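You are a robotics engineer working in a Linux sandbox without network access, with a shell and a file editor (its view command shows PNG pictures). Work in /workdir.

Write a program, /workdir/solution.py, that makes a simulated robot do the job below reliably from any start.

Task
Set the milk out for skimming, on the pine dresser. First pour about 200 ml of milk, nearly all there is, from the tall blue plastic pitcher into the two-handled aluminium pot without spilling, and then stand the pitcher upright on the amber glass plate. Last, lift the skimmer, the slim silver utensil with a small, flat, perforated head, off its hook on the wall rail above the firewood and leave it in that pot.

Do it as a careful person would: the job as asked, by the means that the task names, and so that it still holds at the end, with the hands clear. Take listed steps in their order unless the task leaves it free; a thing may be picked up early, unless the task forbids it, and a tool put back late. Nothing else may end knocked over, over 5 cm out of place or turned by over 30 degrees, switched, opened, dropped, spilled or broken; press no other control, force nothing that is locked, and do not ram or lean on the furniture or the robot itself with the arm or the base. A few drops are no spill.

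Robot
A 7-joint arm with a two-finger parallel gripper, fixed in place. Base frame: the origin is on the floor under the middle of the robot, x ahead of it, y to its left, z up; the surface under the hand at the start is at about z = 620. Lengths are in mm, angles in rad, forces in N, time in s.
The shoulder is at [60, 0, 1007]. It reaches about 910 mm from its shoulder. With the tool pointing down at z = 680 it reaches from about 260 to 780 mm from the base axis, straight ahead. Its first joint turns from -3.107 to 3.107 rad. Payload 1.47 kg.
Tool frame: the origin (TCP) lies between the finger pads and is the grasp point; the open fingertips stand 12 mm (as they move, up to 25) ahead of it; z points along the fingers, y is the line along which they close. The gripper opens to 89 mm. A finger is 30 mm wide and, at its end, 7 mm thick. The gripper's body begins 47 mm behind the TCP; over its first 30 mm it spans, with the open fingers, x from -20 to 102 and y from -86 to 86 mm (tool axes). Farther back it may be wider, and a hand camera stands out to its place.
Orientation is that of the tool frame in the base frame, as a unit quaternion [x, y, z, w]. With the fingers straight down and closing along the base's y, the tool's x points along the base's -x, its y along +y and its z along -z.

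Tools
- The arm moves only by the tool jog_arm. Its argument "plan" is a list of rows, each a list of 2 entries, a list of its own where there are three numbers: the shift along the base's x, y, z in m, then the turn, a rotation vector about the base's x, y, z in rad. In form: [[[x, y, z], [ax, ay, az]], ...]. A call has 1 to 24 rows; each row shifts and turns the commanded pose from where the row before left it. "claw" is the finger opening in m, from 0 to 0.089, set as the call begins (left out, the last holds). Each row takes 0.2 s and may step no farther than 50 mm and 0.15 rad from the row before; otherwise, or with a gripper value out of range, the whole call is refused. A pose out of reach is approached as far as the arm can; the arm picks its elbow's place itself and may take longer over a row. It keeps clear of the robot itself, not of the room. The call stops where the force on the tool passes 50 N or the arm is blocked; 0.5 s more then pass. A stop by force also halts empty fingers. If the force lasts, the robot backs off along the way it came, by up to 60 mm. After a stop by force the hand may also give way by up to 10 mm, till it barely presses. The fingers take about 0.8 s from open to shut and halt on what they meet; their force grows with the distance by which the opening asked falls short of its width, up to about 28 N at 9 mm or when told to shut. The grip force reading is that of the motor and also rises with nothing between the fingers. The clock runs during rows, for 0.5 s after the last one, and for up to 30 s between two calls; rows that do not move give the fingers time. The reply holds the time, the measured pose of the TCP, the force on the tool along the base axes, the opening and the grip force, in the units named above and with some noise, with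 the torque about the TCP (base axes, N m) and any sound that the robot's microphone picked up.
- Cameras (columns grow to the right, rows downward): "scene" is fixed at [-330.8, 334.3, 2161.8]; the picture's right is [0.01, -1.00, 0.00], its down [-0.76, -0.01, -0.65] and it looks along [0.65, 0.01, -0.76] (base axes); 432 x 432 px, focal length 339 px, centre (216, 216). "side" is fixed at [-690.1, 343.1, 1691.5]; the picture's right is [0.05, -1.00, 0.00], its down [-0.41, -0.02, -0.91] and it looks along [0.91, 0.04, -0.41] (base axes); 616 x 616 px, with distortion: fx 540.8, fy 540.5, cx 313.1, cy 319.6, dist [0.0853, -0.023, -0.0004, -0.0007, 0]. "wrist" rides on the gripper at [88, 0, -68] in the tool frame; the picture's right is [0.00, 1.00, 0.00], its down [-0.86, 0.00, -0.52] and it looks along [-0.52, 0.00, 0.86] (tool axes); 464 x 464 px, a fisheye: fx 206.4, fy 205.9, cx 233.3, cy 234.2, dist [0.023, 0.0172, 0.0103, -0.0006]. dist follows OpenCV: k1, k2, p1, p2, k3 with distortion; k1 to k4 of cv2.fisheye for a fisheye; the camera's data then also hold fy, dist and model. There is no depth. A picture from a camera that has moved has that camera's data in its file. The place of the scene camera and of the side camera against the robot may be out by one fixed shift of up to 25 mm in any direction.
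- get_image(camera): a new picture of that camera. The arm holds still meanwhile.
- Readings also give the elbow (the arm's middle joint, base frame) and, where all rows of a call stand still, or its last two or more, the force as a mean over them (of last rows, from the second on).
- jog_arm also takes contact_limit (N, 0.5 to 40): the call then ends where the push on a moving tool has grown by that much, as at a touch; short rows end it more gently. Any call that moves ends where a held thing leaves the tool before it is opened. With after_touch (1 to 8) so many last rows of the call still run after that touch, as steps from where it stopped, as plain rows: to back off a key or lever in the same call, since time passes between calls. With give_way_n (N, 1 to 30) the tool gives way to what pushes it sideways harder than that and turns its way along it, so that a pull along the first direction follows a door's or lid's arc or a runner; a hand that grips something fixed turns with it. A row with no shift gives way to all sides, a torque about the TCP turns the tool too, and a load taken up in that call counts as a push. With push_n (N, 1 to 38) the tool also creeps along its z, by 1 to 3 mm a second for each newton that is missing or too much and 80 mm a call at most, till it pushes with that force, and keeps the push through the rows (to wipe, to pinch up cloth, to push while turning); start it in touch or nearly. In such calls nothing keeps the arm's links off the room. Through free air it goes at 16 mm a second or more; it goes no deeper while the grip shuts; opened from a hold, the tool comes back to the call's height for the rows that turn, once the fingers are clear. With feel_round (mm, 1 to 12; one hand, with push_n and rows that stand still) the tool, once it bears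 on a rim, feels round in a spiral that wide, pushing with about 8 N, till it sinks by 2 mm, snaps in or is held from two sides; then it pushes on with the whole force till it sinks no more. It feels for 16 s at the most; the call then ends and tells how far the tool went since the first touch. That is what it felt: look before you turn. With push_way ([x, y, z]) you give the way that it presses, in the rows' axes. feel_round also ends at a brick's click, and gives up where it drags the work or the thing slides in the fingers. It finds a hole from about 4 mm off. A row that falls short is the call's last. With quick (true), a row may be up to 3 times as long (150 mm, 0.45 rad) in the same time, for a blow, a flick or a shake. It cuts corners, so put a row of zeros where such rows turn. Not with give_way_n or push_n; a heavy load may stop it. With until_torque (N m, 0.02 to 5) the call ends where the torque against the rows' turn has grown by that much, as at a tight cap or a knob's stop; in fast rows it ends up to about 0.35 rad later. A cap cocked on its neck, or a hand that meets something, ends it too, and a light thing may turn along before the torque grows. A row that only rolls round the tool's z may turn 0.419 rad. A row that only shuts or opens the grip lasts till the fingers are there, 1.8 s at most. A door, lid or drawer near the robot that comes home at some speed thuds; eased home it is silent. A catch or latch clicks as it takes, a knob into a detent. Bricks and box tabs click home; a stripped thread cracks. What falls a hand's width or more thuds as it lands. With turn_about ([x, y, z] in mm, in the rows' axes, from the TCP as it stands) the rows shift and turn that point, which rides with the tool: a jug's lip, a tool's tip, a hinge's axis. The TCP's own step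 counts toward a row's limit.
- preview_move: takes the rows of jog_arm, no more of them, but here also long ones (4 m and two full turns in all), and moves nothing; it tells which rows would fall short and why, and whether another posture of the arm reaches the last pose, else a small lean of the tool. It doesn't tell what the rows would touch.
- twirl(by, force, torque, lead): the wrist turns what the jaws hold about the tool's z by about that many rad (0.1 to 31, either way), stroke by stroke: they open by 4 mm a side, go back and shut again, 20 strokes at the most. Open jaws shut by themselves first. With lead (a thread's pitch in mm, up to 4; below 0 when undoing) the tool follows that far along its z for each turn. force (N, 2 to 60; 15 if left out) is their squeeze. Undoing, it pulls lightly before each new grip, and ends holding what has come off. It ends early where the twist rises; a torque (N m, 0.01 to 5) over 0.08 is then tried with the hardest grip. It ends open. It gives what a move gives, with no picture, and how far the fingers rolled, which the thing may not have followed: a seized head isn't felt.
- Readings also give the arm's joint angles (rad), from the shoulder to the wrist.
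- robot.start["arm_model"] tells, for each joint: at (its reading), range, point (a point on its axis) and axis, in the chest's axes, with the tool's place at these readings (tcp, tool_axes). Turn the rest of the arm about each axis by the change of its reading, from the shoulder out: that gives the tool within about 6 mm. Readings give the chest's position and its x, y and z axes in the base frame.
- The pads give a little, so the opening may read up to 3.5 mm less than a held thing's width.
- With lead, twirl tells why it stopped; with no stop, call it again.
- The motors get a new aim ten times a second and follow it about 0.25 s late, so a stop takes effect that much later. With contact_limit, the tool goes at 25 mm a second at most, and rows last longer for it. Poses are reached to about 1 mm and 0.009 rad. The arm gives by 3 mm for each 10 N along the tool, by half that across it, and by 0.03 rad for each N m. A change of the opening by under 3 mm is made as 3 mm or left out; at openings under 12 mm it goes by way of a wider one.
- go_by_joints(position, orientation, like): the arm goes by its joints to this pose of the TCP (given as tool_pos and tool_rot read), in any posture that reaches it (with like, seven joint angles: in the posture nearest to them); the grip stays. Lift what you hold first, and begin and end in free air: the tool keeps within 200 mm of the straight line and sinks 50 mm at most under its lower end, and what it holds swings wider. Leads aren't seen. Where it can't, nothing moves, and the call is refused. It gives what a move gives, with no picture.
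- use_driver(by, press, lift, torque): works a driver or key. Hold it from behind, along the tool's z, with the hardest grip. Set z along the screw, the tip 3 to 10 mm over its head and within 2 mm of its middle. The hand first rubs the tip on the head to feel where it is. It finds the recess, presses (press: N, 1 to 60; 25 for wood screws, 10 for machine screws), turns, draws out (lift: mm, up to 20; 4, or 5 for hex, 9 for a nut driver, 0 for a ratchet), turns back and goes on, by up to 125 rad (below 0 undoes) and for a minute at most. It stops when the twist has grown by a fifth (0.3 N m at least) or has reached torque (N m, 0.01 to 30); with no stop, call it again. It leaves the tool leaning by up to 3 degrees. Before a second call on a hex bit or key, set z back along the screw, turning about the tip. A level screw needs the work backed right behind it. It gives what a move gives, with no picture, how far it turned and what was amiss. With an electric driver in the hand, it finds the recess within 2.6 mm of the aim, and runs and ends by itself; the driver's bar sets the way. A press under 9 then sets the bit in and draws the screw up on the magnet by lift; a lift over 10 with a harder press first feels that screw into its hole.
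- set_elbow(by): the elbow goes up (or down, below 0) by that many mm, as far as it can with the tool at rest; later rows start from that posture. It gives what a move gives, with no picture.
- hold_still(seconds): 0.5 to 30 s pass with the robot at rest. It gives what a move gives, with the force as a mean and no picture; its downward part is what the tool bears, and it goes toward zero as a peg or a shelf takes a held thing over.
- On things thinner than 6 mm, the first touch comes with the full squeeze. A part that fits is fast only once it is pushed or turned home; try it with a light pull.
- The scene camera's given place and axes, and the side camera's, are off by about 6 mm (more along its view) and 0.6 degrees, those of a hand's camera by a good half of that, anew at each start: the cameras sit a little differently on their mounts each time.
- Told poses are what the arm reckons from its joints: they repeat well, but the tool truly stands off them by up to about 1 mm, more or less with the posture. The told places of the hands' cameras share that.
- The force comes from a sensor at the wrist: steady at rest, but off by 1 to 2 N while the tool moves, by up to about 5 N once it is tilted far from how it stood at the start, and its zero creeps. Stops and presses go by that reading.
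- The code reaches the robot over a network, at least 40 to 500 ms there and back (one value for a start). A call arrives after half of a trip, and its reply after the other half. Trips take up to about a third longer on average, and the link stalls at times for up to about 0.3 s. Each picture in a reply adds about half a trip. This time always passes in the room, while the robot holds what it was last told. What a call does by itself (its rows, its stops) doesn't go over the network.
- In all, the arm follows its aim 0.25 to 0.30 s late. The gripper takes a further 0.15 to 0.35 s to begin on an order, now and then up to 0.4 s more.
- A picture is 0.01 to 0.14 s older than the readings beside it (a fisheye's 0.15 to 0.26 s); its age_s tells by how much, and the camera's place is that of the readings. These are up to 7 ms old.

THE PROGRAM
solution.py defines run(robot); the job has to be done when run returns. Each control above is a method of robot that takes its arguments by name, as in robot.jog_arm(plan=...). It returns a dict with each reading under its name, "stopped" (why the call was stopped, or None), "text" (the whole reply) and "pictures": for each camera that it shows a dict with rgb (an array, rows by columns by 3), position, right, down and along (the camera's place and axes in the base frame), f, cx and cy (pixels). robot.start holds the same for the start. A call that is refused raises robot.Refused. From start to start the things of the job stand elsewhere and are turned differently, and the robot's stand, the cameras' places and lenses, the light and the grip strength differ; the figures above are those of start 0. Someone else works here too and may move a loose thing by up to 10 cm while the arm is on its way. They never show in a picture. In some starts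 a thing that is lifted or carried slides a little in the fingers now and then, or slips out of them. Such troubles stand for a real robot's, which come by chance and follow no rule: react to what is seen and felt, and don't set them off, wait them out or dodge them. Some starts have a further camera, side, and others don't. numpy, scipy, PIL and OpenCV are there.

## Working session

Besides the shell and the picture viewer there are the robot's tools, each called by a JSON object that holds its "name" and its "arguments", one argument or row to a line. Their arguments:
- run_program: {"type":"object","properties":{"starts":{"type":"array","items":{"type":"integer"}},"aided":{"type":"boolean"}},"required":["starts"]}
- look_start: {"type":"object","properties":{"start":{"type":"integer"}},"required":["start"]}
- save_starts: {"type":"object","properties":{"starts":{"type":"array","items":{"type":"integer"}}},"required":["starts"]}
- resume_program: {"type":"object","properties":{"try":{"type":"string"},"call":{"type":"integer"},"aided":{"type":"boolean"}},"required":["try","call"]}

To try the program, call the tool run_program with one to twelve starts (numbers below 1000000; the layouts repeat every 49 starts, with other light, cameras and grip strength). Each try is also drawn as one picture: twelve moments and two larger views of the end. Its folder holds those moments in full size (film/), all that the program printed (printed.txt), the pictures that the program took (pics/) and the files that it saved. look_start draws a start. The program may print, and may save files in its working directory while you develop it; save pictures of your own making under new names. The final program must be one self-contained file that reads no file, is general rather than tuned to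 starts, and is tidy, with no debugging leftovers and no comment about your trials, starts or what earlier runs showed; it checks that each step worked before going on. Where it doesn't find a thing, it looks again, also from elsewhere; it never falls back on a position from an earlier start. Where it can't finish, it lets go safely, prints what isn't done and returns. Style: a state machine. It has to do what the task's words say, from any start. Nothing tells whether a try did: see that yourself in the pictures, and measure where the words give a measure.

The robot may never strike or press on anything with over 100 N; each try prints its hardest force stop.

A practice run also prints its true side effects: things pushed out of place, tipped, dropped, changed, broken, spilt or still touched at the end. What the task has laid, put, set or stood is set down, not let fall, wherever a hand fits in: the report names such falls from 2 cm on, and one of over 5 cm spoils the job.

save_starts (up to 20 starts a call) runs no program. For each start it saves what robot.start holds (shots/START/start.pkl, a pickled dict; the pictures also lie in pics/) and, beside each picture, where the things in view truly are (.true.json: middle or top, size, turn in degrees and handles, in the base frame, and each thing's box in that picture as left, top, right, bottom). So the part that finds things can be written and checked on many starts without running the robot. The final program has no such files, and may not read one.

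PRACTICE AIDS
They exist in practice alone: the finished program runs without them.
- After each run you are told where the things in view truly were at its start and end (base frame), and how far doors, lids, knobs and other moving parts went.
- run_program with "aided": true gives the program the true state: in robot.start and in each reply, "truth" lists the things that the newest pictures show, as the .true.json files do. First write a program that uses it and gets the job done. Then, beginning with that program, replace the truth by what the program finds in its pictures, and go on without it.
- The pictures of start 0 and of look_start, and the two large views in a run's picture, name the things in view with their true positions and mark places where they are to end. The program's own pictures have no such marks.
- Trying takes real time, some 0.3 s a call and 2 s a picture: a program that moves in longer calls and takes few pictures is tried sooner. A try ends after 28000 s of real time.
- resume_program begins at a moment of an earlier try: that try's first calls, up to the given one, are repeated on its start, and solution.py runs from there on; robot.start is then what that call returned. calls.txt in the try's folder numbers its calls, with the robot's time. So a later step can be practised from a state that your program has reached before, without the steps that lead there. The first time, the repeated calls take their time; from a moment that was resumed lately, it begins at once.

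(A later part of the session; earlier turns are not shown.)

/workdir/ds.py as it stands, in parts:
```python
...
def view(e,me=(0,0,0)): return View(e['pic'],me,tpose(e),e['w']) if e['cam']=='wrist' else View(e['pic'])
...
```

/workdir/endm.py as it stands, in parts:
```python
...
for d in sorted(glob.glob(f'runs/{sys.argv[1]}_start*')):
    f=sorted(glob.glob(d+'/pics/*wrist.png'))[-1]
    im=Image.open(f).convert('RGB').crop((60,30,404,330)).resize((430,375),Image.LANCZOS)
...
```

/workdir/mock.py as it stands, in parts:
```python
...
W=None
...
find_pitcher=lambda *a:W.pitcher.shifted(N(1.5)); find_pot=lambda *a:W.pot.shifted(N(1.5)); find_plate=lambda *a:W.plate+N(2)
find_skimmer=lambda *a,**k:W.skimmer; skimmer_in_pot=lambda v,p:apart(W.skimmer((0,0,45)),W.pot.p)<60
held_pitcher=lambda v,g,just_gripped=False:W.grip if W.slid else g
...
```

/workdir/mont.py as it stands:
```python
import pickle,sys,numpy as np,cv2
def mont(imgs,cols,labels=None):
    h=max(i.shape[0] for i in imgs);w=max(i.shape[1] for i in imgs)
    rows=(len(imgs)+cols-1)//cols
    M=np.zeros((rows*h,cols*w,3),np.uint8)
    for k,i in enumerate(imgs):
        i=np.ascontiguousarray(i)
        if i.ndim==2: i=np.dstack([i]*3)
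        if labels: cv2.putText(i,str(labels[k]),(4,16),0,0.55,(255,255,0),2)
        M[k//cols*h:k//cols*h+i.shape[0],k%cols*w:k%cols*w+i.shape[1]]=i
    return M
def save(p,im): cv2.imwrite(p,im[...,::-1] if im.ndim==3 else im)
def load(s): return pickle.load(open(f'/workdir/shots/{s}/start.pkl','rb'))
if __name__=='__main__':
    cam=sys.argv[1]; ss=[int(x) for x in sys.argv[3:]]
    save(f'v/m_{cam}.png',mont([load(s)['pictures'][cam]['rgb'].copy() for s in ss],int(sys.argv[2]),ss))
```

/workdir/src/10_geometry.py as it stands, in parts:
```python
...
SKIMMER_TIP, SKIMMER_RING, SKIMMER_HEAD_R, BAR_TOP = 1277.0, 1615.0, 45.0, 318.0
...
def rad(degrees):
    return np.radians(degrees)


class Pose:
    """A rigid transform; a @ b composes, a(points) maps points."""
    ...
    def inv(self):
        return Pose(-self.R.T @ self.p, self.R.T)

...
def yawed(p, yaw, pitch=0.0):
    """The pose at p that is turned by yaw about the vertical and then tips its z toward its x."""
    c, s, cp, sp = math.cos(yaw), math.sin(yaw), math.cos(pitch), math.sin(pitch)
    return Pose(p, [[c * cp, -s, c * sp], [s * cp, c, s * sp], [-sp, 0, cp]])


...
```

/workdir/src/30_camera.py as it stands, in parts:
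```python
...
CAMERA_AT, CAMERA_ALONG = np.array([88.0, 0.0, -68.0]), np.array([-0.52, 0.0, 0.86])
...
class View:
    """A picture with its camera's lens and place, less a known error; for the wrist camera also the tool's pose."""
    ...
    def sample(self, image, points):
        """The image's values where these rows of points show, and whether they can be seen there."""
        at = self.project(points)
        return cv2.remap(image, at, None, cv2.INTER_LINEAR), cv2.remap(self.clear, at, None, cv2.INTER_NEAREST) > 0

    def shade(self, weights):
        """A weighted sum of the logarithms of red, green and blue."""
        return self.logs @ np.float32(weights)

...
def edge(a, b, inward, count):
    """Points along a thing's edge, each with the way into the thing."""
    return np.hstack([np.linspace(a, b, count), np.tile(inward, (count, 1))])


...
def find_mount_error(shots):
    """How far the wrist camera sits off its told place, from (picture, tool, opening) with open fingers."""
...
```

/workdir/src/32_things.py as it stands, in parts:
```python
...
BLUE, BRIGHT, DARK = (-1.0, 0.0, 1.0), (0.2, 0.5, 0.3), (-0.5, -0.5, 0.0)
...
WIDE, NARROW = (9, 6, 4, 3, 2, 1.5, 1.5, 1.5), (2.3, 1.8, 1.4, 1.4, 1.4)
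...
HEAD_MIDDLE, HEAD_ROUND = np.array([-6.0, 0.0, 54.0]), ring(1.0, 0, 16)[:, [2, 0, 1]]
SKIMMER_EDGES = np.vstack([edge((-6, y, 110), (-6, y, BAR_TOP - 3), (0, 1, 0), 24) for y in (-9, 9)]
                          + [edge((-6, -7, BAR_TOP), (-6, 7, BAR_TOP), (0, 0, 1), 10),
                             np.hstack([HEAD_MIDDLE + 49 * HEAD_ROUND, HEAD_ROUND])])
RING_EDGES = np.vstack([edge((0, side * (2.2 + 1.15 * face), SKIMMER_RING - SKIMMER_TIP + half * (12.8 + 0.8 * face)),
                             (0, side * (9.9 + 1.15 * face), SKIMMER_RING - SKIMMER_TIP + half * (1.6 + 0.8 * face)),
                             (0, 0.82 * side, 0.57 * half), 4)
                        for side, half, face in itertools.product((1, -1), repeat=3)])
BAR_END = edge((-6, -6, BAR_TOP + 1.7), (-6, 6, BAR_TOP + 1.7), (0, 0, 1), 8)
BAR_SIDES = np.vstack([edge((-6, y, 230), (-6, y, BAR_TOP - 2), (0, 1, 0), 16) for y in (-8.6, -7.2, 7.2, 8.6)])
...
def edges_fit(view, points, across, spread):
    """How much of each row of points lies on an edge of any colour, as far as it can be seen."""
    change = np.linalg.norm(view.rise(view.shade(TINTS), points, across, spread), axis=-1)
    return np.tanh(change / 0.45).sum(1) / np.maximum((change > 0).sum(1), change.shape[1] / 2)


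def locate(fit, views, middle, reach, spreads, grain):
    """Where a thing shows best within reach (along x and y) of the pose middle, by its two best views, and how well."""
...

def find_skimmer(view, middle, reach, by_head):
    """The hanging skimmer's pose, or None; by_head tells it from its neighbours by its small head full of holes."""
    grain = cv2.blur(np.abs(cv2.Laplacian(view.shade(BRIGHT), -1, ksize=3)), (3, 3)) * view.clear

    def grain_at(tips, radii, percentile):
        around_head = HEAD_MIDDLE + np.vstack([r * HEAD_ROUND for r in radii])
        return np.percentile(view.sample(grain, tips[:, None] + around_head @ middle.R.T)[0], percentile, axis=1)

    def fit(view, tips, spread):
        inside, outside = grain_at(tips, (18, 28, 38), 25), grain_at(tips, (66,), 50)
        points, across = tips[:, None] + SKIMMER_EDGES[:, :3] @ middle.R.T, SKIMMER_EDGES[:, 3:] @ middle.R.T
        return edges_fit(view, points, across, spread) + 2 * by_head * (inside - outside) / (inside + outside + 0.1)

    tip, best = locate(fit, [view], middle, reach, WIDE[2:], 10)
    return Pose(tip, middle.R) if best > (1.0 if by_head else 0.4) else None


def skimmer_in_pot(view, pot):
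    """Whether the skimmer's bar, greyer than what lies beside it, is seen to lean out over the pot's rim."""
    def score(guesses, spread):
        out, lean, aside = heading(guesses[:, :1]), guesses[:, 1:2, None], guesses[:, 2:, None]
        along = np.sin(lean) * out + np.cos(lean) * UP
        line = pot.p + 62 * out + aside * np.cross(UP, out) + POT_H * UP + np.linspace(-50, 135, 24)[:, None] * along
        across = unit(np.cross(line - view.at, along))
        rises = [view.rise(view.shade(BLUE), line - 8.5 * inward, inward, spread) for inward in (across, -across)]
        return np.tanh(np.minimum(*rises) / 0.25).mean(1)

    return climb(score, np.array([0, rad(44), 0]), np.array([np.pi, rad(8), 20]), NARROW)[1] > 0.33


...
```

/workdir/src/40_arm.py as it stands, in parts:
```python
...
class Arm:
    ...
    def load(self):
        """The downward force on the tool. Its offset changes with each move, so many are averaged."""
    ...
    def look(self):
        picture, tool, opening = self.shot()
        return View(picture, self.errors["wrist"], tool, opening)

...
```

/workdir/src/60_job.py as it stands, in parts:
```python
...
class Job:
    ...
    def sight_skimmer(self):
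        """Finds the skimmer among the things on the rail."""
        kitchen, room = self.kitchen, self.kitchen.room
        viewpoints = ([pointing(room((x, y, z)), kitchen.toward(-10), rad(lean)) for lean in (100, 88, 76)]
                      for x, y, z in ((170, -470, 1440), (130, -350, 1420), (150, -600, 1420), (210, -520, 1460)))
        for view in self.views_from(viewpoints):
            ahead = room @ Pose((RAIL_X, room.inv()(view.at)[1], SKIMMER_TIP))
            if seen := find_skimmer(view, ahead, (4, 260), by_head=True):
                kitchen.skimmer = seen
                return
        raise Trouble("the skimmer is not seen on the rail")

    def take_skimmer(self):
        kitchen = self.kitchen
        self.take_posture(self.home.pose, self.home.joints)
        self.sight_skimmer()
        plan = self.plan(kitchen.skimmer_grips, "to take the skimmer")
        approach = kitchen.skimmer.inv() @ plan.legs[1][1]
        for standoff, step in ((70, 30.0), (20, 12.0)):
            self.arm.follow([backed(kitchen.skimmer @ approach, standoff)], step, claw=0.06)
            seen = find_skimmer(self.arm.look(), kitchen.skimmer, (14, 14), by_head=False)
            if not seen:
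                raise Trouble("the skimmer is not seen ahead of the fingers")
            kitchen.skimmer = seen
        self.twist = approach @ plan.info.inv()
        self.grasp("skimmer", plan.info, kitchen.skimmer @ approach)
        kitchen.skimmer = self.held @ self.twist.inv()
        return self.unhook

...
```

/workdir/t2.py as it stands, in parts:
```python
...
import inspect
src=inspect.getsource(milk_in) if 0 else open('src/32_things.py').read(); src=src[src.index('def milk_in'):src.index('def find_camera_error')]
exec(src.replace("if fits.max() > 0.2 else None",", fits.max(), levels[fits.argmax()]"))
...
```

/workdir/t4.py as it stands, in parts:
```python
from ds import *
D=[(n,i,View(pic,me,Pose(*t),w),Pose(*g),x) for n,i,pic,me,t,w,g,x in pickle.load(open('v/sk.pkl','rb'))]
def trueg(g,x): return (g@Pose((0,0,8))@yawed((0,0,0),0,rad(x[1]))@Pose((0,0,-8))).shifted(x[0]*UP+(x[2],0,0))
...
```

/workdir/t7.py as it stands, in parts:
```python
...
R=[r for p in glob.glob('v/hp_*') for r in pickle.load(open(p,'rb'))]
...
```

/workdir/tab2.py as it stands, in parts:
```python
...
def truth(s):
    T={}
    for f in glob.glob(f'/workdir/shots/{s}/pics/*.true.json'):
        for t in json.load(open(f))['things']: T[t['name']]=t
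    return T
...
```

View /workdir/v/a.png

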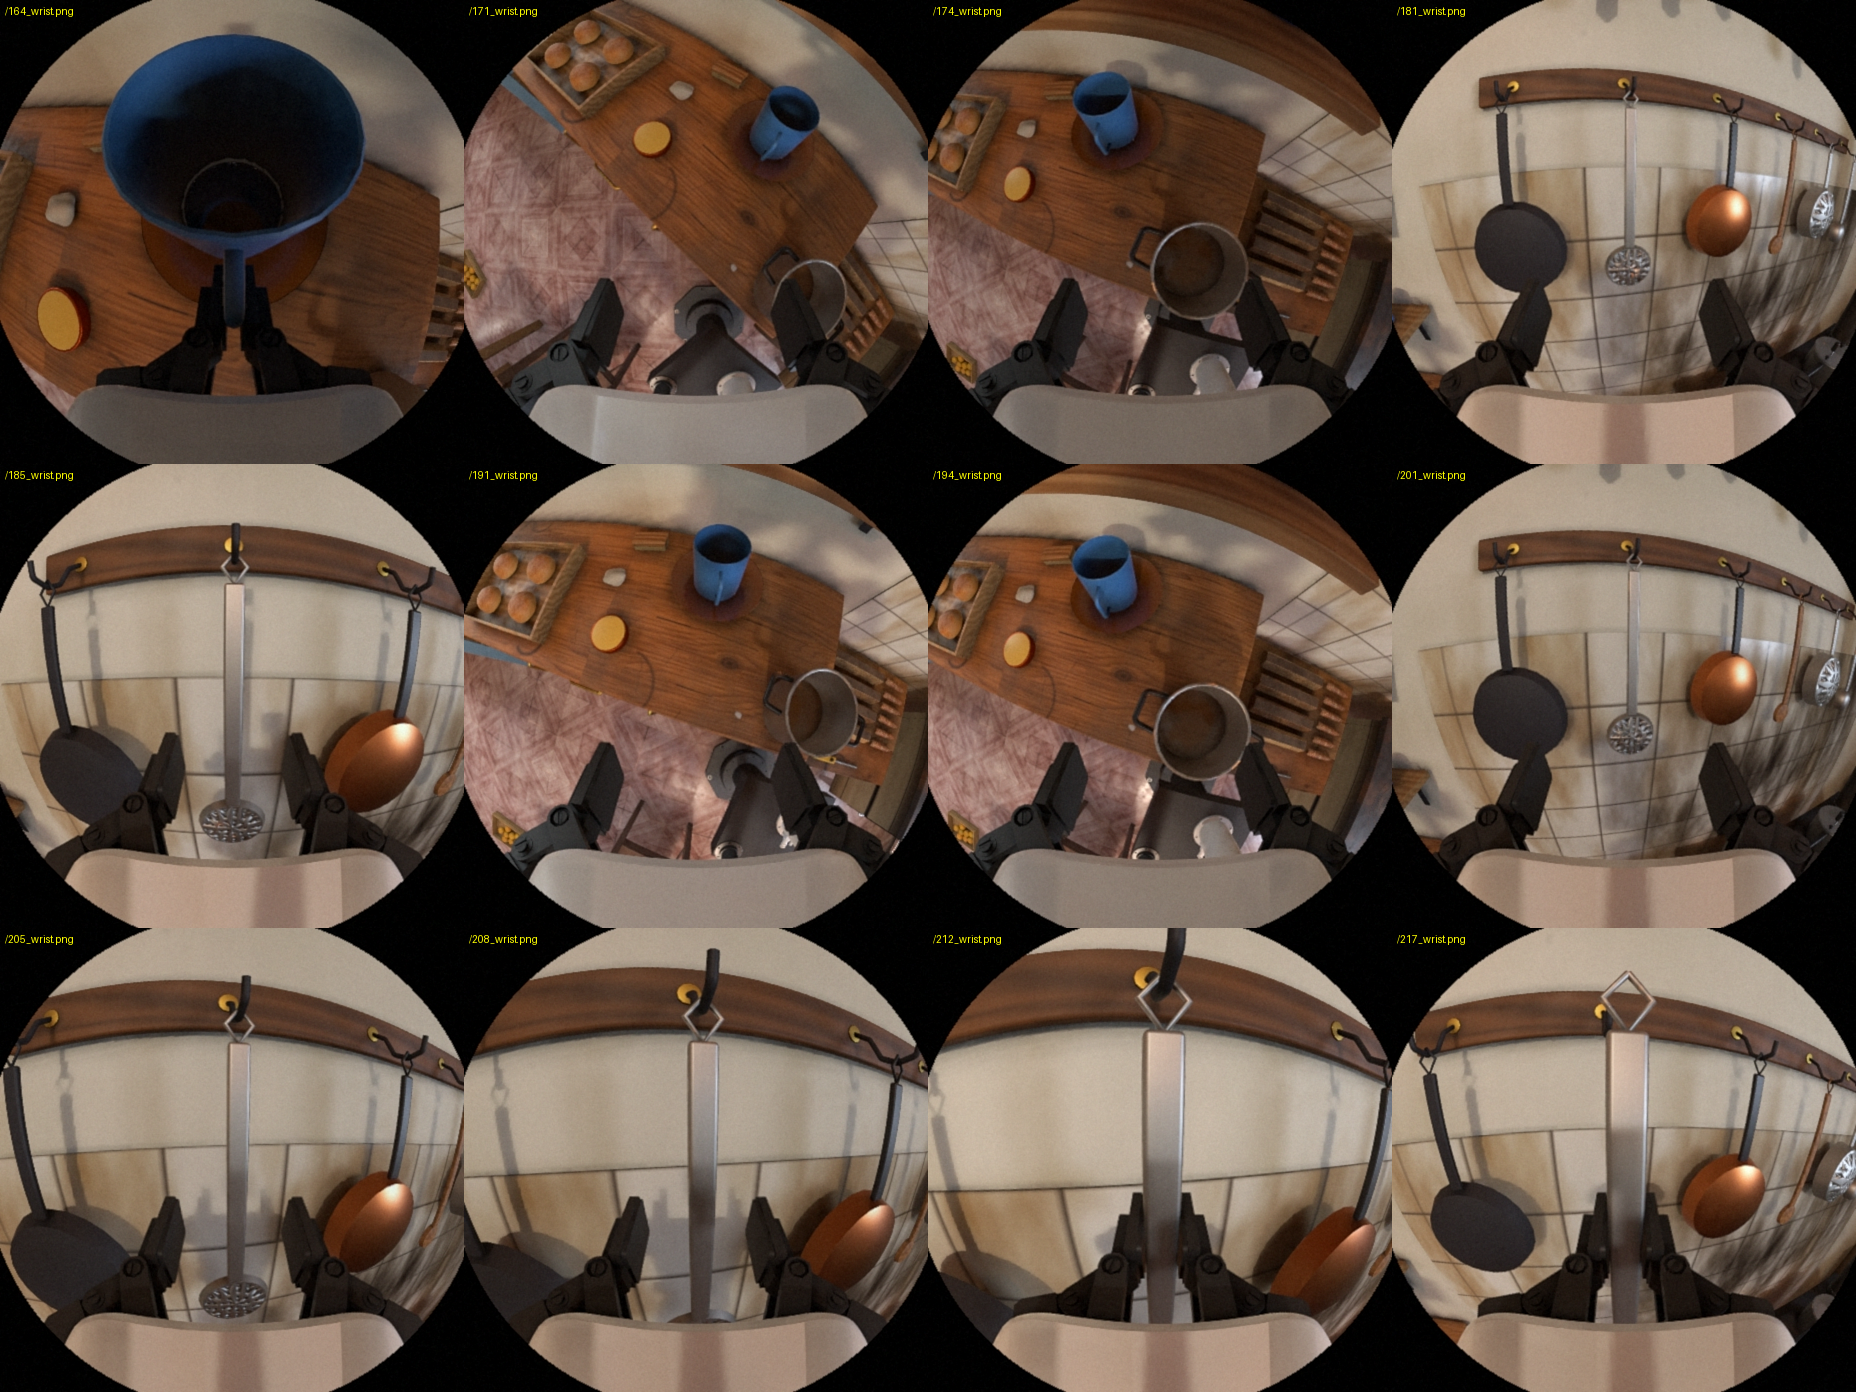

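```bash
cd /workdir && cat runs/023_start490009/pics/185_wrist.json; echo; sed -n 1,40p tab2.py; cat > t10.py <<'EOF'
import glob,json,sys,os
os.environ['OMP_NUM_THREADS']='1'
G=globals()
for f in sorted(glob.glob('src/*.py')): exec(compile(open(f).read(),f,'exec'),G)
import tab2
from PIL import Image
np.set_printoptions(precision=2,suppress=True,linewidth=170)
def pic(f):
    d=json.load(open(f[:-4]+'.json')); d['rgb']=np.array(Image.open(f).convert('RGB')); return d
print(pic('runs/023_start490009/pics/185_wrist.png').keys())
EOF
python t10.py
```

```text
{"position": [489.7, -376.9, 1546.9], "right": [-0.0183, -0.9998, 0.0024], "down": [-0.2969, 0.0032, -0.9548], "along": [0.9547, -0.0182, -0.2969], "f": 206.4, "cx": 233.3, "cy": 234.2, "fy": 205.9, "dist": [0.023, 0.0172, 0.0103, -0.0006], "model": "fisheye", "age_s": 0.18}
import pickle,json,glob,os,numpy as np
from mont import *
def truth(s):
    T={}
    for f in glob.glob(f'/workdir/shots/{s}/pics/*.true.json'):
        for t in json.load(open(f))['things']: T[t['name']]=t
    return T
def room(s):
    T=truth(s); k=T['skimmer']; a=np.radians(k['yaw']+90)
    R=np.array([[np.cos(a),-np.sin(a)],[np.sin(a),np.cos(a)]])
    return np.array(k['centre'][:2]),a,R
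if __name__=='__main__':
  for s in range(49):
    T=truth(s);o,a,R=room(s)
    f=lambda p:(R.T@(np.array(p[:2])-o)).round().astype(int).tolist()
    w=lambda y:int((y-np.degrees(a)+180)%360-180)
    P=T['water pitcher'];B=T['milk boiler'];A=T['amber plate']
    sh=np.array([60,0])
    print(s,'rob',f([60,0]),int(-np.degrees(a)),'pit',f(P['centre']),w(P['yaw']),'pot',f(B['centre']),w(B['yaw']),'plate',f(A['centre']),w(A['yaw']),'r',[int(np.linalg.norm(np.array(t['centre'][:2])-sh)) for t in (P,B,A)], 'h-rel',int((P['yaw']-np.degrees(np.arctan2(P['centre'][1],P['centre'][0]-60))+180)%360-180))
dict_keys(['position', 'right', 'down', 'along', 'f', 'cx', 'cy', 'fy', 'dist', 'model', 'age_s', 'rgb'])
```

```bash
cd /workdir && cat > t10.py <<'EOF'
import glob,json,sys,os
os.environ['OMP_NUM_THREADS']='1'
G=globals()
for f in sorted(glob.glob('src/*.py')): exec(compile(open(f).read(),f,'exec'),G)
import tab2
from PIL import Image
np.set_printoptions(precision=2,suppress=True,linewidth=170)
def meta(f): return json.load(open(f[:-4]+'.json'))
def pic(f):
    d=meta(f); d['rgb']=np.array(Image.open(f).convert('RGB')); return d
CAM=Pose(CAMERA_AT,Rotation.from_matrix(np.column_stack([(0,1,0),(-.856,0,-.517),(-.517,0,.856)])).as_matrix())
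def tool(d): return Pose(d['position'],Rotation.from_matrix(np.column_stack([d[k] for k in('right','down','along')])).as_matrix())@CAM.inv()
def score(view,middle):
    def fit(view,tips,spread):
        return edges_fit(view,tips[:,None]+SKIMMER_EDGES[:,:3]@middle.R.T,SKIMMER_EDGES[:,3:]@middle.R.T,spread)
    tip,b=locate(fit,[view],middle,(14,14),WIDE[2:],10); return middle.inv()(tip)[:2],b
def one(d):
    n=int(d.split('start')[1]); k=tab2.truth(n%49)['skimmer']; sk=yawed((*k['centre'][:2],SKIMMER_TIP),rad(k['yaw']+90))
    fs=sorted(glob.glob(d+'/pics/*wrist.png'))
    err=find_mount_error([(p,tool(p),88.7) for p in map(pic,fs[:2])]); out=f'{n:7d}'
    for f in fs:
        T=tool(meta(f)); l=sk.inv()(T.p)
        if -95<l[0]<-18 and abs(l[1])<35 and l[2]>100:
            v=View(pic(f),err,T,60); o,b=score(v,sk); neg=max(score(v,sk@Pose((0,y,0)))[1] for y in(-45,45,-80,80))
            out+=f' | {l[0]:4.0f} {b:.2f} {o.round()} neg {neg:.2f}'
    return out
if __name__=='__main__':
    import multiprocessing as mp
    with mp.Pool(2) as p:
        for l in p.imap(one,sorted(glob.glob('runs/02[1-9]_start*'))): print(l,flush=True)
EOF
timeout 560 python t10.py
```

```text
   2009 |  -78 0.58 [5. 0.] neg 0.33 |  -33 0.72 [5. 0.] neg 0.33
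   2012 |  -74 0.61 [1. 0.] neg 0.32 |  -31 0.72 [ 4. -0.] neg 0.33
   2021 |  -64 0.42 [-12.   4.] neg 0.28 |  -24 0.65 [5. 1.] neg 0.25
   2026 |  -77 0.55 [14. -0.] neg 0.33
   2036 |  -79 0.59 [5. 1.] neg 0.39 |  -28 0.64 [4. 1.] neg 0.37
   2044 |  -79 0.57 [4. 0.] neg 0.33 |  -28 0.68 [ 5. -0.] neg 0.28
   2451 |  -71 0.37 [-10.   1.] neg 0.28 |  -26 0.68 [7. 1.] neg 0.29
   2455 |  -72 0.57 [8. 1.] neg 0.22 |  -26 0.67 [8. 1.] neg 0.24
   2456 |  -72 0.44 [-6.  0.] neg 0.33 |  -26 0.68 [ 5. -0.] neg 0.30
   2460 |  -71 0.52 [2. 0.] neg 0.30 |  -26 0.66 [ 3. -1.] neg 0.29
   2463 |  -66 0.55 [6. 1.] neg 0.31 |  -28 0.65 [6. 1.] neg 0.32
   2469 |  -69 0.57 [2. 1.] neg 0.37 |  -28 0.70 [5. 1.] neg 0.32
   2472 |  -77 0.56 [-2.  1.] neg 0.22 |  -31 0.68 [8. 1.] neg 0.11
   2476 |  -70 0.52 [4. 0.] neg 0.33 |  -26 0.72 [ 5. -0.] neg 0.29
   2481 |  -63 0.63 [4. 2.] neg 0.31 |  -29 0.74 [3. 1.] neg 0.30
   2487 |  -62 0.55 [-0.  1.] neg 0.33 |  -29 0.65 [ 3. -0.] neg 0.30
   2490 |  -63 0.54 [3. 2.] neg 0.32 |  -28 0.67 [4. 1.] neg 0.31
   2497 |  -68 0.62 [ 5. -0.] neg 0.34 |  -25 0.72 [ 6. -0.] neg 0.32
 490002 |  -67 0.55 [4. 1.] neg 0.31 |  -26 0.70 [6. 1.] neg 0.31
 490004 |  -75 0.59 [1. 1.] neg 0.34 |  -29 0.73 [2. 1.] neg 0.31
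 490007 |  -72 0.48 [-11.   1.] neg 0.38 |  -29 0.75 [5. 1.] neg 0.31
 490008 |  -77 0.43 [2. 1.] neg 0.34 |  -28 0.66 [ 4. -0.] neg 0.32
 490009 |  -79 0.46 [-13.   3.] neg 0.38 |  -38 0.62 [13. -2.] neg 0.33
 490011 |  -74 0.48 [-9.  3.] neg 0.34 |  -25 0.70 [5. 1.] neg 0.31
 490014 |  -68 0.51 [1. 1.] neg 0.31 |  -28 0.67 [ 3. -0.] neg 0.30
 490015 |  -76 0.43 [-10.   1.] neg 0.33 |  -41 0.71 [8. 1.] neg 0.29
 490016 |  -78 0.57 [4. 0.] neg 0.36 |  -27 0.72 [ 5. -0.] neg 0.34
 490018 |  -70 0.42 [-14.   7.] neg 0.36 |  -23 0.62 [4. 4.] neg 0.29
 490020 |  -74 0.49 [-6.  1.] neg 0.34 |  -26 0.72 [ 8. -1.] neg 0.33
 490021 |  -74 0.61 [3. 1.] neg 0.34 |  -28 0.73 [4. 1.] neg 0.31
```

```bash
cd /workdir && cat > t11.py <<'EOF'
from t10 import *
import pickle
def collect(d):
    n=int(d.split('start')[1]); k=tab2.truth(n%49)['skimmer']; sk=yawed((*k['centre'][:2],SKIMMER_TIP),rad(k['yaw']+90))
    fs=sorted(glob.glob(d+'/pics/*wrist.png'))
    if len(fs)<20: return []
    err=find_mount_error([(p,tool(p),88.7) for p in map(pic,fs[:2])]); out=[]
    for f in fs:
        T=tool(meta(f)); l=sk.inv()(T.p)
        if -115<l[0]<-18 and abs(l[1])<35 and l[2]>100 and (l[0]>-100): out.append((n,f,err,sk.p,sk.R,l[0]))
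    return out
if __name__=='__main__':
    import multiprocessing as mp
    with mp.Pool(2) as p: A=sum(p.map(collect,sorted(glob.glob('runs/02[0-9]_start*')+glob.glob('runs/01[89]_start*'))),[])
    pickle.dump(A,open('v/sk.pkl','wb')); print(len(A))
EOF
timeout 560 python t11.py
cat > t12.py <<'EOF'
from t10 import *
import pickle
A=pickle.load(open('v/sk.pkl','rb'))
LONG=np.vstack([edge((-6,y,110),(-6,y,BAR_TOP-3),(0,1,0),24) for y in (-8.6,-7.2,7.2,8.6)])
V={'old':[(SKIMMER_EDGES,1)],
   'held':[(RING_EDGES,1.5),(BAR_END,.7),(BAR_SIDES,1)],
   'old+ring':[(SKIMMER_EDGES,1),(RING_EDGES,1)],
   'old+held':[(SKIMMER_EDGES,1.5),(RING_EDGES,1.5),(BAR_END,.7),(BAR_SIDES,1)]}
def sc(view,middle,parts,spreads):
    def fit(view,tips,spread):
        return sum(w*edges_fit(view,tips[:,None]+E[:,:3]@middle.R.T,E[:,3:]@middle.R.T,spread) for E,w in parts)/sum(w for _,w in parts)
    tip,b=locate(fit,[view],middle,(14,14),spreads,10); return [*middle.inv()(tip)[:2],b]
def one(a):
    n,f,err,p,R,x=a; sk=Pose(p,R); d=pic(f); v=View(d,err,tool(d),60); out=[]
    for parts in V.values():
      for sp in (WIDE[2:],(4,3,2,1.5,1,1,1)):
        out.append(sc(v,sk@Pose((2,0,0)),parts,sp)+[max(sc(v,sk@Pose((0,y,0)),parts,sp)[2] for y in(-40,40))])
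    return out
if __name__=='__main__':
    import multiprocessing as mp
    with mp.Pool(2) as p: O=np.array(p.map(one,A))
    far=np.array([a[5]<-52 for a in A]); pickle.dump(O,open('v/sko.pkl','wb'))
    for i,name in enumerate([f'{k} {s}' for k in V for s in('1.5','1')]):
        for m,nm in((far,'far'),(~far,'near')):
            o=O[m,i]; q=lambda c:np.percentile(o[:,c],[0,5,50,95,100])
            print(f'{name:13s}',nm,m.sum(),'x',q(0).round(0),'y',q(1).round(1),'fit',q(2),'neg',q(3)[2:])
EOF
timeout 500 python t12.py
```

```text
132
old 1.5       far 67 x [-14. -14.   1.   5.  14.] y [-0.8 -0.5  1.   3.1  6.3] fit [0.4  0.43 0.55 0.63 0.73] neg [0.33 0.38 0.39]
old 1.5       near 65 x [-2.  1.  3.  7. 10.] y [-2.6 -0.8  0.4  1.8  3.6] fit [0.55 0.64 0.69 0.76 0.82] neg [0.29 0.33 0.37]
old 1         far 67 x [-14. -14.   1.   5.  14.] y [-1.  -0.6  1.   2.9  6.3] fit [0.31 0.32 0.47 0.55 0.66] neg [0.27 0.33 0.34]
old 1         near 65 x [-2.  1.  3.  7. 10.] y [-2.3 -0.9  0.3  1.8  3.4] fit [0.46 0.54 0.6  0.67 0.74] neg [0.25 0.29 0.32]
held 1.5      far 67 x [-14.   0.   6.  14.  14.] y [-2.9 -2.5 -0.1  2.6  4.7] fit [0.42 0.47 0.67 0.74 0.8 ] neg [0.28 0.3  0.32]
held 1.5      near 65 x [-2.  2.  5. 13. 14.] y [-3.9 -2.8 -1.   1.2  3.1] fit [0.41 0.52 0.67 0.75 0.78] neg [0.26 0.29 0.31]
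held 1        far 67 x [-14.   1.   5.  14.  14.] y [-3.1 -2.5 -0.2  2.7  5. ] fit [0.34 0.38 0.59 0.68 0.74] neg [0.21 0.25 0.28]
held 1        near 65 x [-1.  2.  5. 13. 14.] y [-4.1 -2.9 -1.   1.3  3.2] fit [0.31 0.43 0.58 0.66 0.71] neg [0.21 0.25 0.28]
old+ring 1.5  far 67 x [-3. -1.  2. 12. 14.] y [-1.6 -0.8  0.9  2.5  3.5] fit [0.47 0.55 0.61 0.7  0.75] neg [0.23 0.26 0.28]
old+ring 1.5  near 65 x [-1. -1.  3.  9. 10.] y [-2.2 -1.1  0.2  1.6  3. ] fit [0.55 0.59 0.66 0.76 0.79] neg [0.2  0.23 0.24]
old+ring 1    far 67 x [-3. -1.  2. 11. 14.] y [-1.6 -0.8  0.9  2.6  3.5] fit [0.39 0.44 0.52 0.62 0.69] neg [0.18 0.2  0.22]
old+ring 1    near 65 x [-1. -0.  3.  9. 10.] y [-2.1 -1.   0.2  1.6  2.8] fit [0.46 0.49 0.56 0.65 0.69] neg [0.15 0.19 0.2 ]
old+held 1.5  far 67 x [-14. -10.   4.  12.  14.] y [-1.  -0.6  1.2  2.8  3.9] fit [0.45 0.46 0.56 0.65 0.66] neg [0.27 0.3  0.32]
old+held 1.5  near 65 x [-0.  2.  5. 11. 13.] y [-2.3 -2.2  0.   1.4  3.4] fit [0.5  0.52 0.62 0.72 0.74] neg [0.25 0.28 0.29]
old+held 1    far 67 x [-14. -10.   4.  11.  14.] y [-0.8 -0.5  1.2  2.8  3.9] fit [0.34 0.36 0.47 0.57 0.6 ] neg [0.21 0.24 0.25]
old+held 1    near 65 x [ 0.  2.  5. 11. 12.] y [-2.4 -2.2  0.   1.4  3.4] fit [0.4  0.42 0.53 0.62 0.65] neg [0.19 0.22 0.25]
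```

```bash
cd /workdir && python - <<'EOF'
p='src/32_things.py'; s=open(p).read()
old=s[s.index('def find_skimmer('):s.index('def skimmer_in_pot(')]
new='''def hanging_fit(view, tips, spread, edges, axes):
    """How well these edges of the hanging skimmer show with its tip at each of these places."""
    return edges_fit(view, tips[:, None] + edges[:, :3] @ axes.T, edges[:, 3:] @ axes.T, spread)


def find_skimmer(view, middle, reach):
    """The hanging skimmer's pose, or None; its small head full of holes tells it from its neighbours."""
    grain = cv2.blur(np.abs(cv2.Laplacian(view.shade(BRIGHT), -1, ksize=3)), (3, 3)) * view.clear

    def grain_at(tips, radii, percentile):
        around_head = HEAD_MIDDLE + np.vstack([r * HEAD_ROUND for r in radii])
        return np.percentile(view.sample(grain, tips[:, None] + around_head @ middle.R.T)[0], percentile, axis=1)

    def fit(view, tips, spread):
        inside, outside = grain_at(tips, (18, 28, 38), 25), grain_at(tips, (66,), 50)
        outline = hanging_fit(view, tips, spread, SKIMMER_EDGES, middle.R)
        return outline + 2 * (inside - outside) / (inside + outside + 0.1)

    tip, best = locate(fit, [view], middle, reach, WIDE[2:], 10)
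    return Pose(tip, middle.R) if best > 1.0 else None


def refine_skimmer(view, skimmer):
    """The hanging skimmer's pose near this one, by its outline and its ring seen from close by, or None."""
    def fit(view, tips, spread):
        return sum(hanging_fit(view, tips, spread, edges, skimmer.R) for edges in (SKIMMER_EDGES, RING_EDGES)) / 2

    tip, best = locate(fit, [view], skimmer, (14, 14), WIDE[2:], 10)
    return Pose(tip, skimmer.R) if best > 0.35 else None


'''
s=s.replace(old,new); open(p,'w').write(s)
p='src/60_job.py'; s=open(p).read()
s=s.replace("find_skimmer(view, ahead, (4, 260), by_head=True)","find_skimmer(view, ahead, (4, 260))")
s=s.replace("find_skimmer(self.arm.look(), kitchen.skimmer, (14, 14), by_head=False)","refine_skimmer(self.arm.look(), kitchen.skimmer)")
open(p,'w').write(s)
s=open('mock.py').read().replace("find_skimmer=lambda *a,**k:W.skimmer;","find_skimmer=refine_skimmer=lambda *a,**k:W.skimmer;"); open('mock.py','w').write(s)
EOF
cat > t13.py <<'EOF'
from t10 import *
import t10
LAST=[]
_l=locate
def loc(*a):
    r=_l(*a); LAST.append(r[1]); return r
t10.G['locate']=loc
def one(d):
    n=int(d.split('start')[1]); k=tab2.truth(n%49)['skimmer']; sk=yawed((*k['centre'][:2],SKIMMER_TIP),rad(k['yaw']+90))
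    fs=sorted(glob.glob(d+'/pics/*wrist.png'))
    if len(fs)<20: return ''
    err=find_mount_error([(p,tool(p),88.7) for p in map(pic,fs[:2])]); out=f'{n:7d}'
    for f in fs:
        T=tool(meta(f)); l=sk.inv()(T.p)
        if -245<l[0]<-218 and 30<l[1]<70 and 150<l[2]<176:
            v=View(pic(f),err,T,89); r=find_skimmer(v,sk@Pose((0,50,0)),(4,260)); b=LAST[-1]
            neg=[]
            for y in(150,-170): find_skimmer(v,sk@Pose((0,y,0)),(4,110)); neg.append(LAST[-1])
            out+=f' | {b:.2f} {r and sk.inv()(r.p)[:2].round()} neg {max(neg):.2f}'
        if -100<l[0]<-52 and abs(l[1])<35 and l[2]>100:
            r=refine_skimmer(View(pic(f),err,T,60),sk); out+=f' far {LAST[-1]:.2f} {r and sk.inv()(r.p)[:2].round()}'
    return out
if __name__=='__main__':
    import multiprocessing as mp
    with mp.Pool(2) as p:
        for l in p.imap(one,sorted(glob.glob('runs/02[0-9]_start*'))): print(l,flush=True)
EOF
timeout 560 python t13.py
```

```text
    164 | 1.49 [1. 3.] neg 0.40 far 0.59 [4. 2.]
    166 | 1.57 [1. 1.] neg 0.60 far 0.68 [ 3. -0.]
    169 | 1.36 [ -2. -12.] neg 0.60 far 0.53 [1. 1.]
    172 | 1.43 [-4.  2.] neg 0.78 far 0.61 [7. 3.]
    174 | 1.40 [2. 2.] neg 0.68 far 0.61 [4. 0.]
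    176 | 1.32 [ 1. -2.] neg 0.47 far 0.59 [ 4. -0.]
    177 | 1.31 [4. 1.] neg 0.70 far 0.60 [2. 2.]
    179 | 1.62 [ 2. -2.] neg 0.47 far 0.63 [-0.  1.]
    180 | 1.47 [3. 2.] neg 0.79 far 0.63 [ 8. -1.]
    182 | 1.55 [ 4. -2.] neg 0.41 far 0.58 [-1. -1.]
    185 | 1.30 [4. 3.] neg 0.42 far 0.59 [2. 3.]
    187 | 1.60 [4. 4.] neg 0.66 far 0.62 [1. 3.]
   2009 | 1.63 [2. 1.] neg 0.83 far 0.61 [3. 1.]
   2012 | 1.30 [ 0. -4.] neg 0.86 far 0.63 [2. 0.]
   2021 | 1.17 [ 4. -1.] neg 0.59 far 0.57 [4. 2.]
   2026 | 1.56 [1. 0.] neg 0.69 far 0.62 [14. -1.]
   2036 | 1.66 [4. 3.] neg 0.71 far 0.66 [4. 2.]
   2044 | 1.54 [3. 2.] neg 0.77 far 0.53 [2. 1.]
   2451 | 1.27 [4. 1.] neg 0.57 far 0.58 [4. 1.]
   2455 | 1.38 [2. 1.] neg 0.59 far 0.59 [12.  2.]
   2456 | 1.29 [1. 1.] neg 0.66 far 0.63 [4. 1.]
   2460 | 1.37 [ 2. -1.] neg 0.74 far 0.61 [ 2. -0.]
   2463 | 1.18 [4. 0.] neg 0.77 far 0.60 [4. 1.]
   2469 | 1.19 [0. 0.] neg 0.72 far 0.64 [3. 1.]
   2472 | 1.45 [4. 2.] neg 0.69 far 0.47 [4. 1.]
   2476 | 1.36 [4. 1.] neg 0.96 far 0.63 [ 3. -0.]
   2481 | 1.33 [ 4. -1.] neg 0.43 far 0.66 [3. 2.]
   2487 | 1.01 [ -4. -13.] neg 0.69 far 0.62 [0. 1.]
   2490 far 0.69 [4. 2.]
   2497 | 1.46 [-0.  2.] neg 0.75 far 0.64 [4. 0.]
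 490002 | 1.42 [4. 2.] neg 0.45 far 0.61 [3. 1.]
 490004 | 1.71 [2. 0.] neg 0.43 far 0.68 [1. 1.]
 490007 | 1.62 [4. 2.] neg 0.71 far 0.72 [6. 2.]
 490008 | 1.34 [ 3. -1.] neg 0.76 far 0.59 [4. 1.]
 490009 far 0.57 [10.  0.] | 1.44 [4. 1.] neg 0.95 far 0.57 [ 6. -1.]
 490011 | 1.44 [3. 2.] neg 0.82 far 0.61 [3. 1.]
 490014 | 1.46 [ 3. -1.] neg 0.44 far 0.60 [1. 1.]
 490015 | 1.58 [-0.  3.] neg 0.78 far 0.59 [8. 2.]
 490016 | 1.38 [-2. -2.] neg 1.02 far 0.64 [ 4. -0.]
 490018 | 1.57 [ 4. -2.] neg 0.44 far 0.69 [9. 3.]
 490020 | 1.44 [2. 2.] neg 0.84 far 0.60 [5. 0.]
 490021 | 1.77 [2. 1.] neg 0.59 far 0.74 [5. 1.]
```

View /workdir/v/end.png

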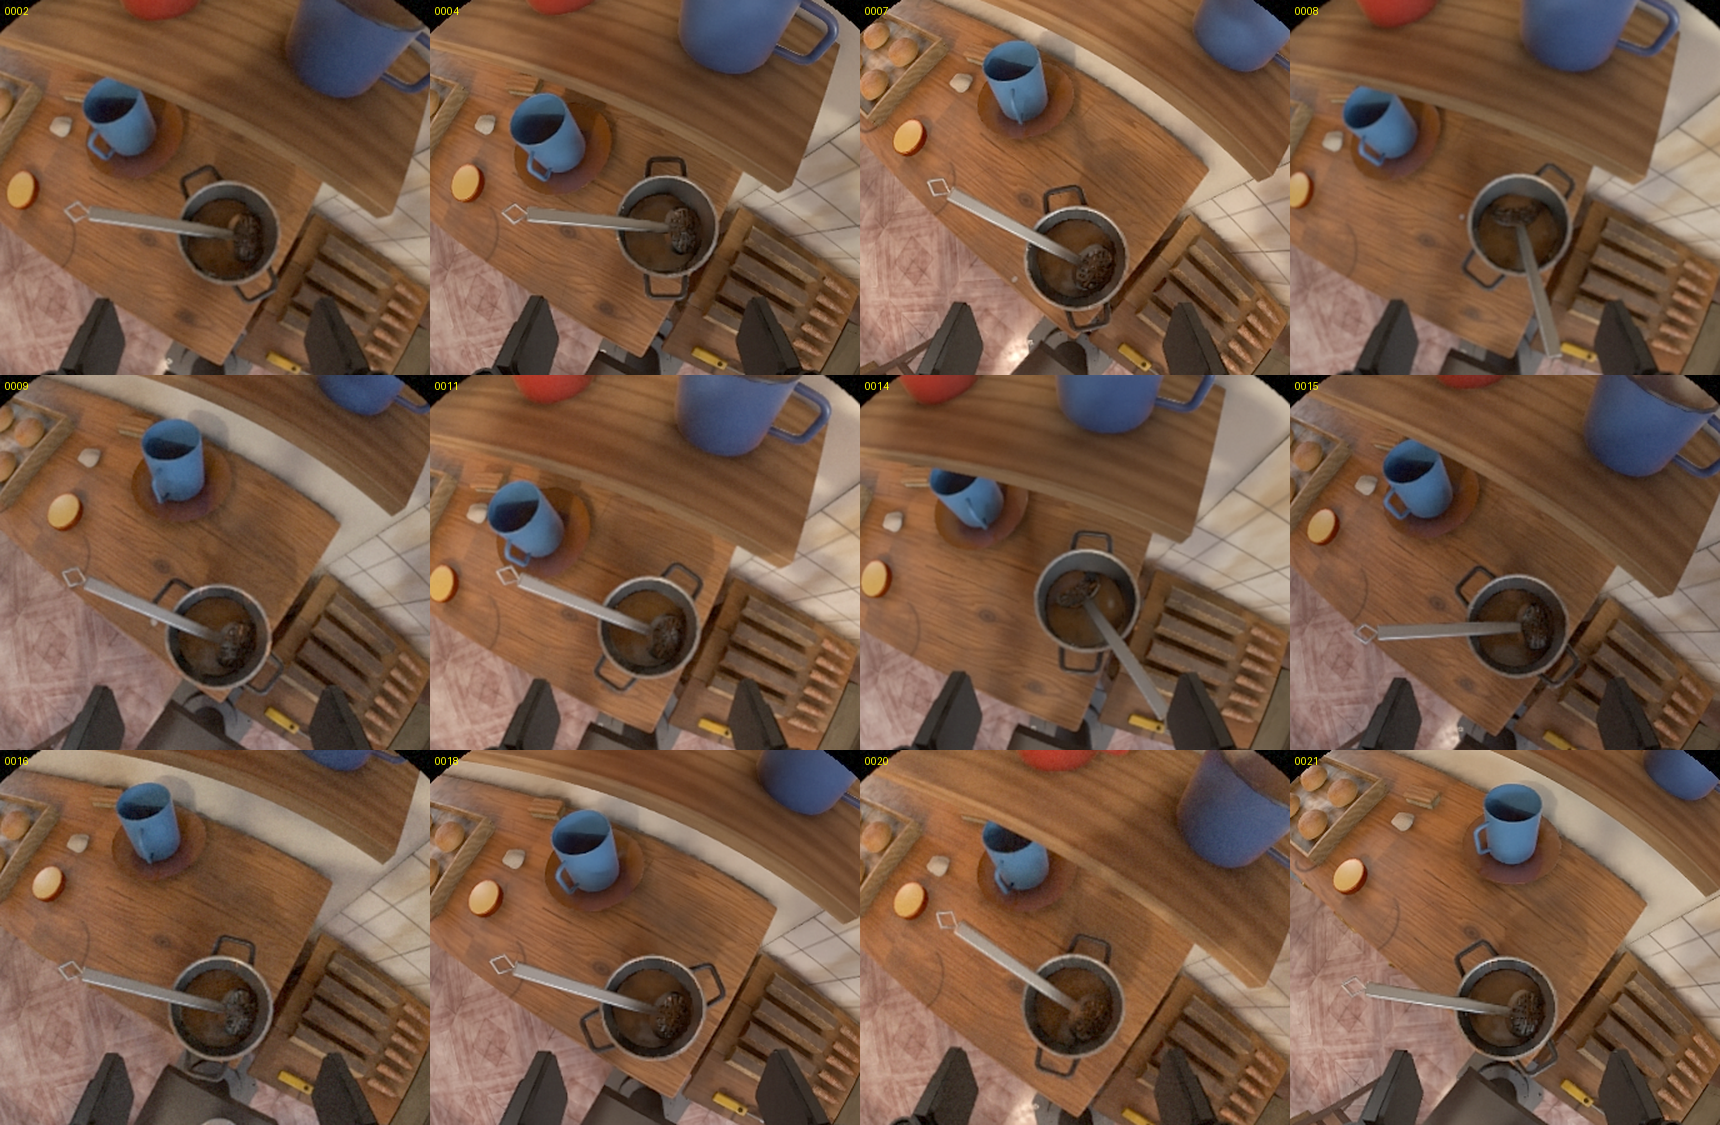

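```bash
cd /workdir && cat > t14.py <<'EOF'
from t10 import *
import pickle
def collect(d):
    n=int(d.split('start')[1]); k=tab2.truth(n%49)['skimmer']; sk=yawed((*k['centre'][:2],SKIMMER_TIP),rad(k['yaw']+90))
    fs=sorted(glob.glob(d+'/pics/*wrist.png'))
    if len(fs)<20: return []
    err=find_mount_error([(p,tool(p),88.7) for p in map(pic,fs[:2])]); out=[]
    for f in fs:
        T=tool(meta(f)); l=sk.inv()(T.p)
        if -255<l[0]<-208 and 25<l[1]<75 and 150<l[2]<176: out.append((n,f,err,sk.p,sk.R))
    return out
if __name__=='__main__':
    import multiprocessing as mp
    with mp.Pool(2) as p: A=sum(p.map(collect,sorted(glob.glob('runs/02[0-9]_start*')+glob.glob('runs/01[5689]_start*'))),[])
    pickle.dump(A,open('v/sk2.pkl','wb')); print(len(A))
EOF
timeout 400 python t14.py
cat > t15.py <<'EOF'
from t10 import *
import pickle
A=pickle.load(open('v/sk2.pkl','rb'))
ys=np.arange(-210,311,1.0)
def one(a):
    n,f,err,p,R=a; sk=Pose(p,R); d=pic(f); view=View(d,err,tool(d),89)
    grain=cv2.blur(np.abs(cv2.Laplacian(view.shade(BRIGHT),-1,ksize=3)),(3,3))*view.clear
    out=[]
    for x in(-4,0,4):
        tips=sk(np.column_stack([x+0*ys,ys,0*ys]))
        def g(radii,pc): return np.percentile(view.sample(grain,tips[:,None]+(HEAD_MIDDLE+np.vstack([r*HEAD_ROUND for r in radii]))@R.T)[0],pc,axis=1)
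        i,o=g((18,28,38),25),g((66,),50)
        out.append([hanging_fit(view,tips,1.5,SKIMMER_EDGES,R),hanging_fit(view,tips,1.5,RING_EDGES,R),(i-o)/(i+o+.1),hanging_fit(view,tips,1.5,SKIMMER_EDGES[-16:],R),i,o,g((66,),25)])
    return out
O=np.array([one(a) for a in A]); pickle.dump(O,open('v/sk2o.pkl','wb'))
E,Rg,Gr,H,I,Ou,O25=np.moveaxis(O,2,0)
for name,S in {'now':E+2*Gr,'ring':E+Rg+2*Gr,'head':E+H+2*Gr,'ring+head':E+Rg+H+2*Gr,'ring,3g':E+Rg+3*Gr,'o25':E+Rg+2*(I-O25)/(I+O25+.1)}.items():
    S=S.max(1); near=np.abs(ys)<40; pos=S[:,near].max(1); neg=S[:,~near].max(1); at=ys[near][S[:,near].argmax(1)]
    print(name,'pos',np.percentile(pos,[0,5,50]),'neg',np.percentile(neg,[50,95,100]),'lead',np.percentile(pos-neg,[0,5,50]),'y',np.percentile(at,[0,5,95,100]),'worst neg at',ys[~near][S[:,~near].argmax(1)][np.argsort(-neg)[:6]],[A[i][0] for i in np.argsort(pos)[:3]])
EOF
timeout 170 python t15.py
```

```text
84
now pos [0.87 1.15 1.42] neg [0.65 0.84 1.02] lead [0.19 0.4  0.78] y [-15.    -7.55   3.     4.  ] worst neg at [-195. -197. -199. -191. -202. -198.] [112, 2487, 145]
ring pos [1.37 1.73 2.05] neg [1.1  1.31 1.45] lead [0.16 0.62 0.97] y [-4.   -2.85  3.    4.  ] worst neg at [-195. -197. -199. -202. -191. -204.] [112, 2487, 145]
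head pos [1.14 1.45 1.75] neg [0.82 1.04 1.2 ] lead [0.31 0.52 0.94] y [-15.   -7.4   3.    4. ] worst neg at [-195. -197. -194. -199. -198. -200.] [112, 2487, 145]
ring+head pos [1.66 2.04 2.38] neg [1.27 1.52 1.65] lead [0.29 0.74 1.13] y [-4. -2.  3.  4.] worst neg at [-197. -195. -202. -199. -206. -191.] [112, 2487, 145]
ring,3g pos [1.64 2.18 2.59] neg [1.19 1.51 1.7 ] lead [0.27 0.88 1.42] y [-14.    -3.85   3.     4.  ] worst neg at [-195. -197. -199. -202. -191. -205.] [112, 2487, 145]
o25 pos [1.66 1.92 2.22] neg [1.53 1.86 1.99] lead [-0.2   0.2   0.71] y [-5. -2.  4.  5.] worst neg at [-197. -201. -205. -206. -197. -205.] [112, 2487, 145]
```

```bash
cd /workdir && python - <<'EOF'
s=open('t15.py').read()
s=s.replace("        i,o=g(","        def c(radii): return np.median(view.sample(view.shade(BLUE),tips[:,None]+(HEAD_MIDDLE+np.vstack([r*HEAD_ROUND for r in radii]))@R.T)[0],axis=1)\n        i,o=g(").replace("g((66,),25)])","c((18,28,38))-c((66,))])")
s=s.replace("'o25':E+Rg+2*(I-O25)/(I+O25+.1)","'col':E+Rg+2*Gr+np.minimum(O25,0),'col2':E+Rg+2*Gr+O25,'col3':E+Rg+H+2*Gr+np.minimum(O25,0)")
open('t15.py','w').write(s)
EOF
timeout 400 python t15.py; python - <<'EOF'
import pickle
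from PIL import Image
A=pickle.load(open('/workdir/v/sk2.pkl','rb'))
fs=[a[1] for a in A if a[0] in(112,2487,145)][:3]; print(fs)
W=Image.new('RGB',(600*3,600))
for i,f in enumerate(fs): W.paste(Image.open('/workdir/'+f).convert('RGB').crop((82,40,382,340)).resize((600,600),Image.LANCZOS),(600*i,0))
W.save('/workdir/v/a.png')
EOF
```

```text
now pos [0.87 1.15 1.42] neg [0.65 0.84 1.02] lead [0.19 0.4  0.78] y [-15.    -7.55   3.     4.  ] worst neg at [-195. -197. -199. -191. -202. -198.] [112, 2487, 145]
ring pos [1.37 1.73 2.05] neg [1.1  1.31 1.45] lead [0.16 0.62 0.97] y [-4.   -2.85  3.    4.  ] worst neg at [-195. -197. -199. -202. -191. -204.] [112, 2487, 145]
head pos [1.14 1.45 1.75] neg [0.82 1.04 1.2 ] lead [0.31 0.52 0.94] y [-15.   -7.4   3.    4. ] worst neg at [-195. -197. -194. -199. -198. -200.] [112, 2487, 145]
ring+head pos [1.66 2.04 2.38] neg [1.27 1.52 1.65] lead [0.29 0.74 1.13] y [-4. -2.  3.  4.] worst neg at [-197. -195. -202. -199. -206. -191.] [112, 2487, 145]
ring,3g pos [1.64 2.18 2.59] neg [1.19 1.51 1.7 ] lead [0.27 0.88 1.42] y [-14.    -3.85   3.     4.  ] worst neg at [-195. -197. -199. -202. -191. -205.] [112, 2487, 145]
col pos [1.37 1.73 2.05] neg [0.72 0.89 1.08] lead [0.29 0.95 1.34] y [-4.   -2.85  3.    4.  ] worst neg at [ 223.  224.  220. -188.  229.  230.] [112, 2487, 145]
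col2 pos [1.41 1.78 2.08] neg [0.78 0.98 1.19] lead [0.22 0.9  1.3 ] y [-4. -3.  3.  4.] worst neg at [223. 225. 220. 229. 230. 214.] [112, 2487, 145]
col3 pos [1.66 2.04 2.38] neg [0.89 1.15 1.3 ] lead [0.43 1.01 1.47] y [-4. -2.  3.  4.] worst neg at [218. 224. 222. 219. 221. 229.] [112, 2487, 145]
['runs/015_start145/pics/236_wrist.png', 'runs/016_start112/pics/283_wrist.png', 'runs/022_start2487/pics/179_wrist.png']
```

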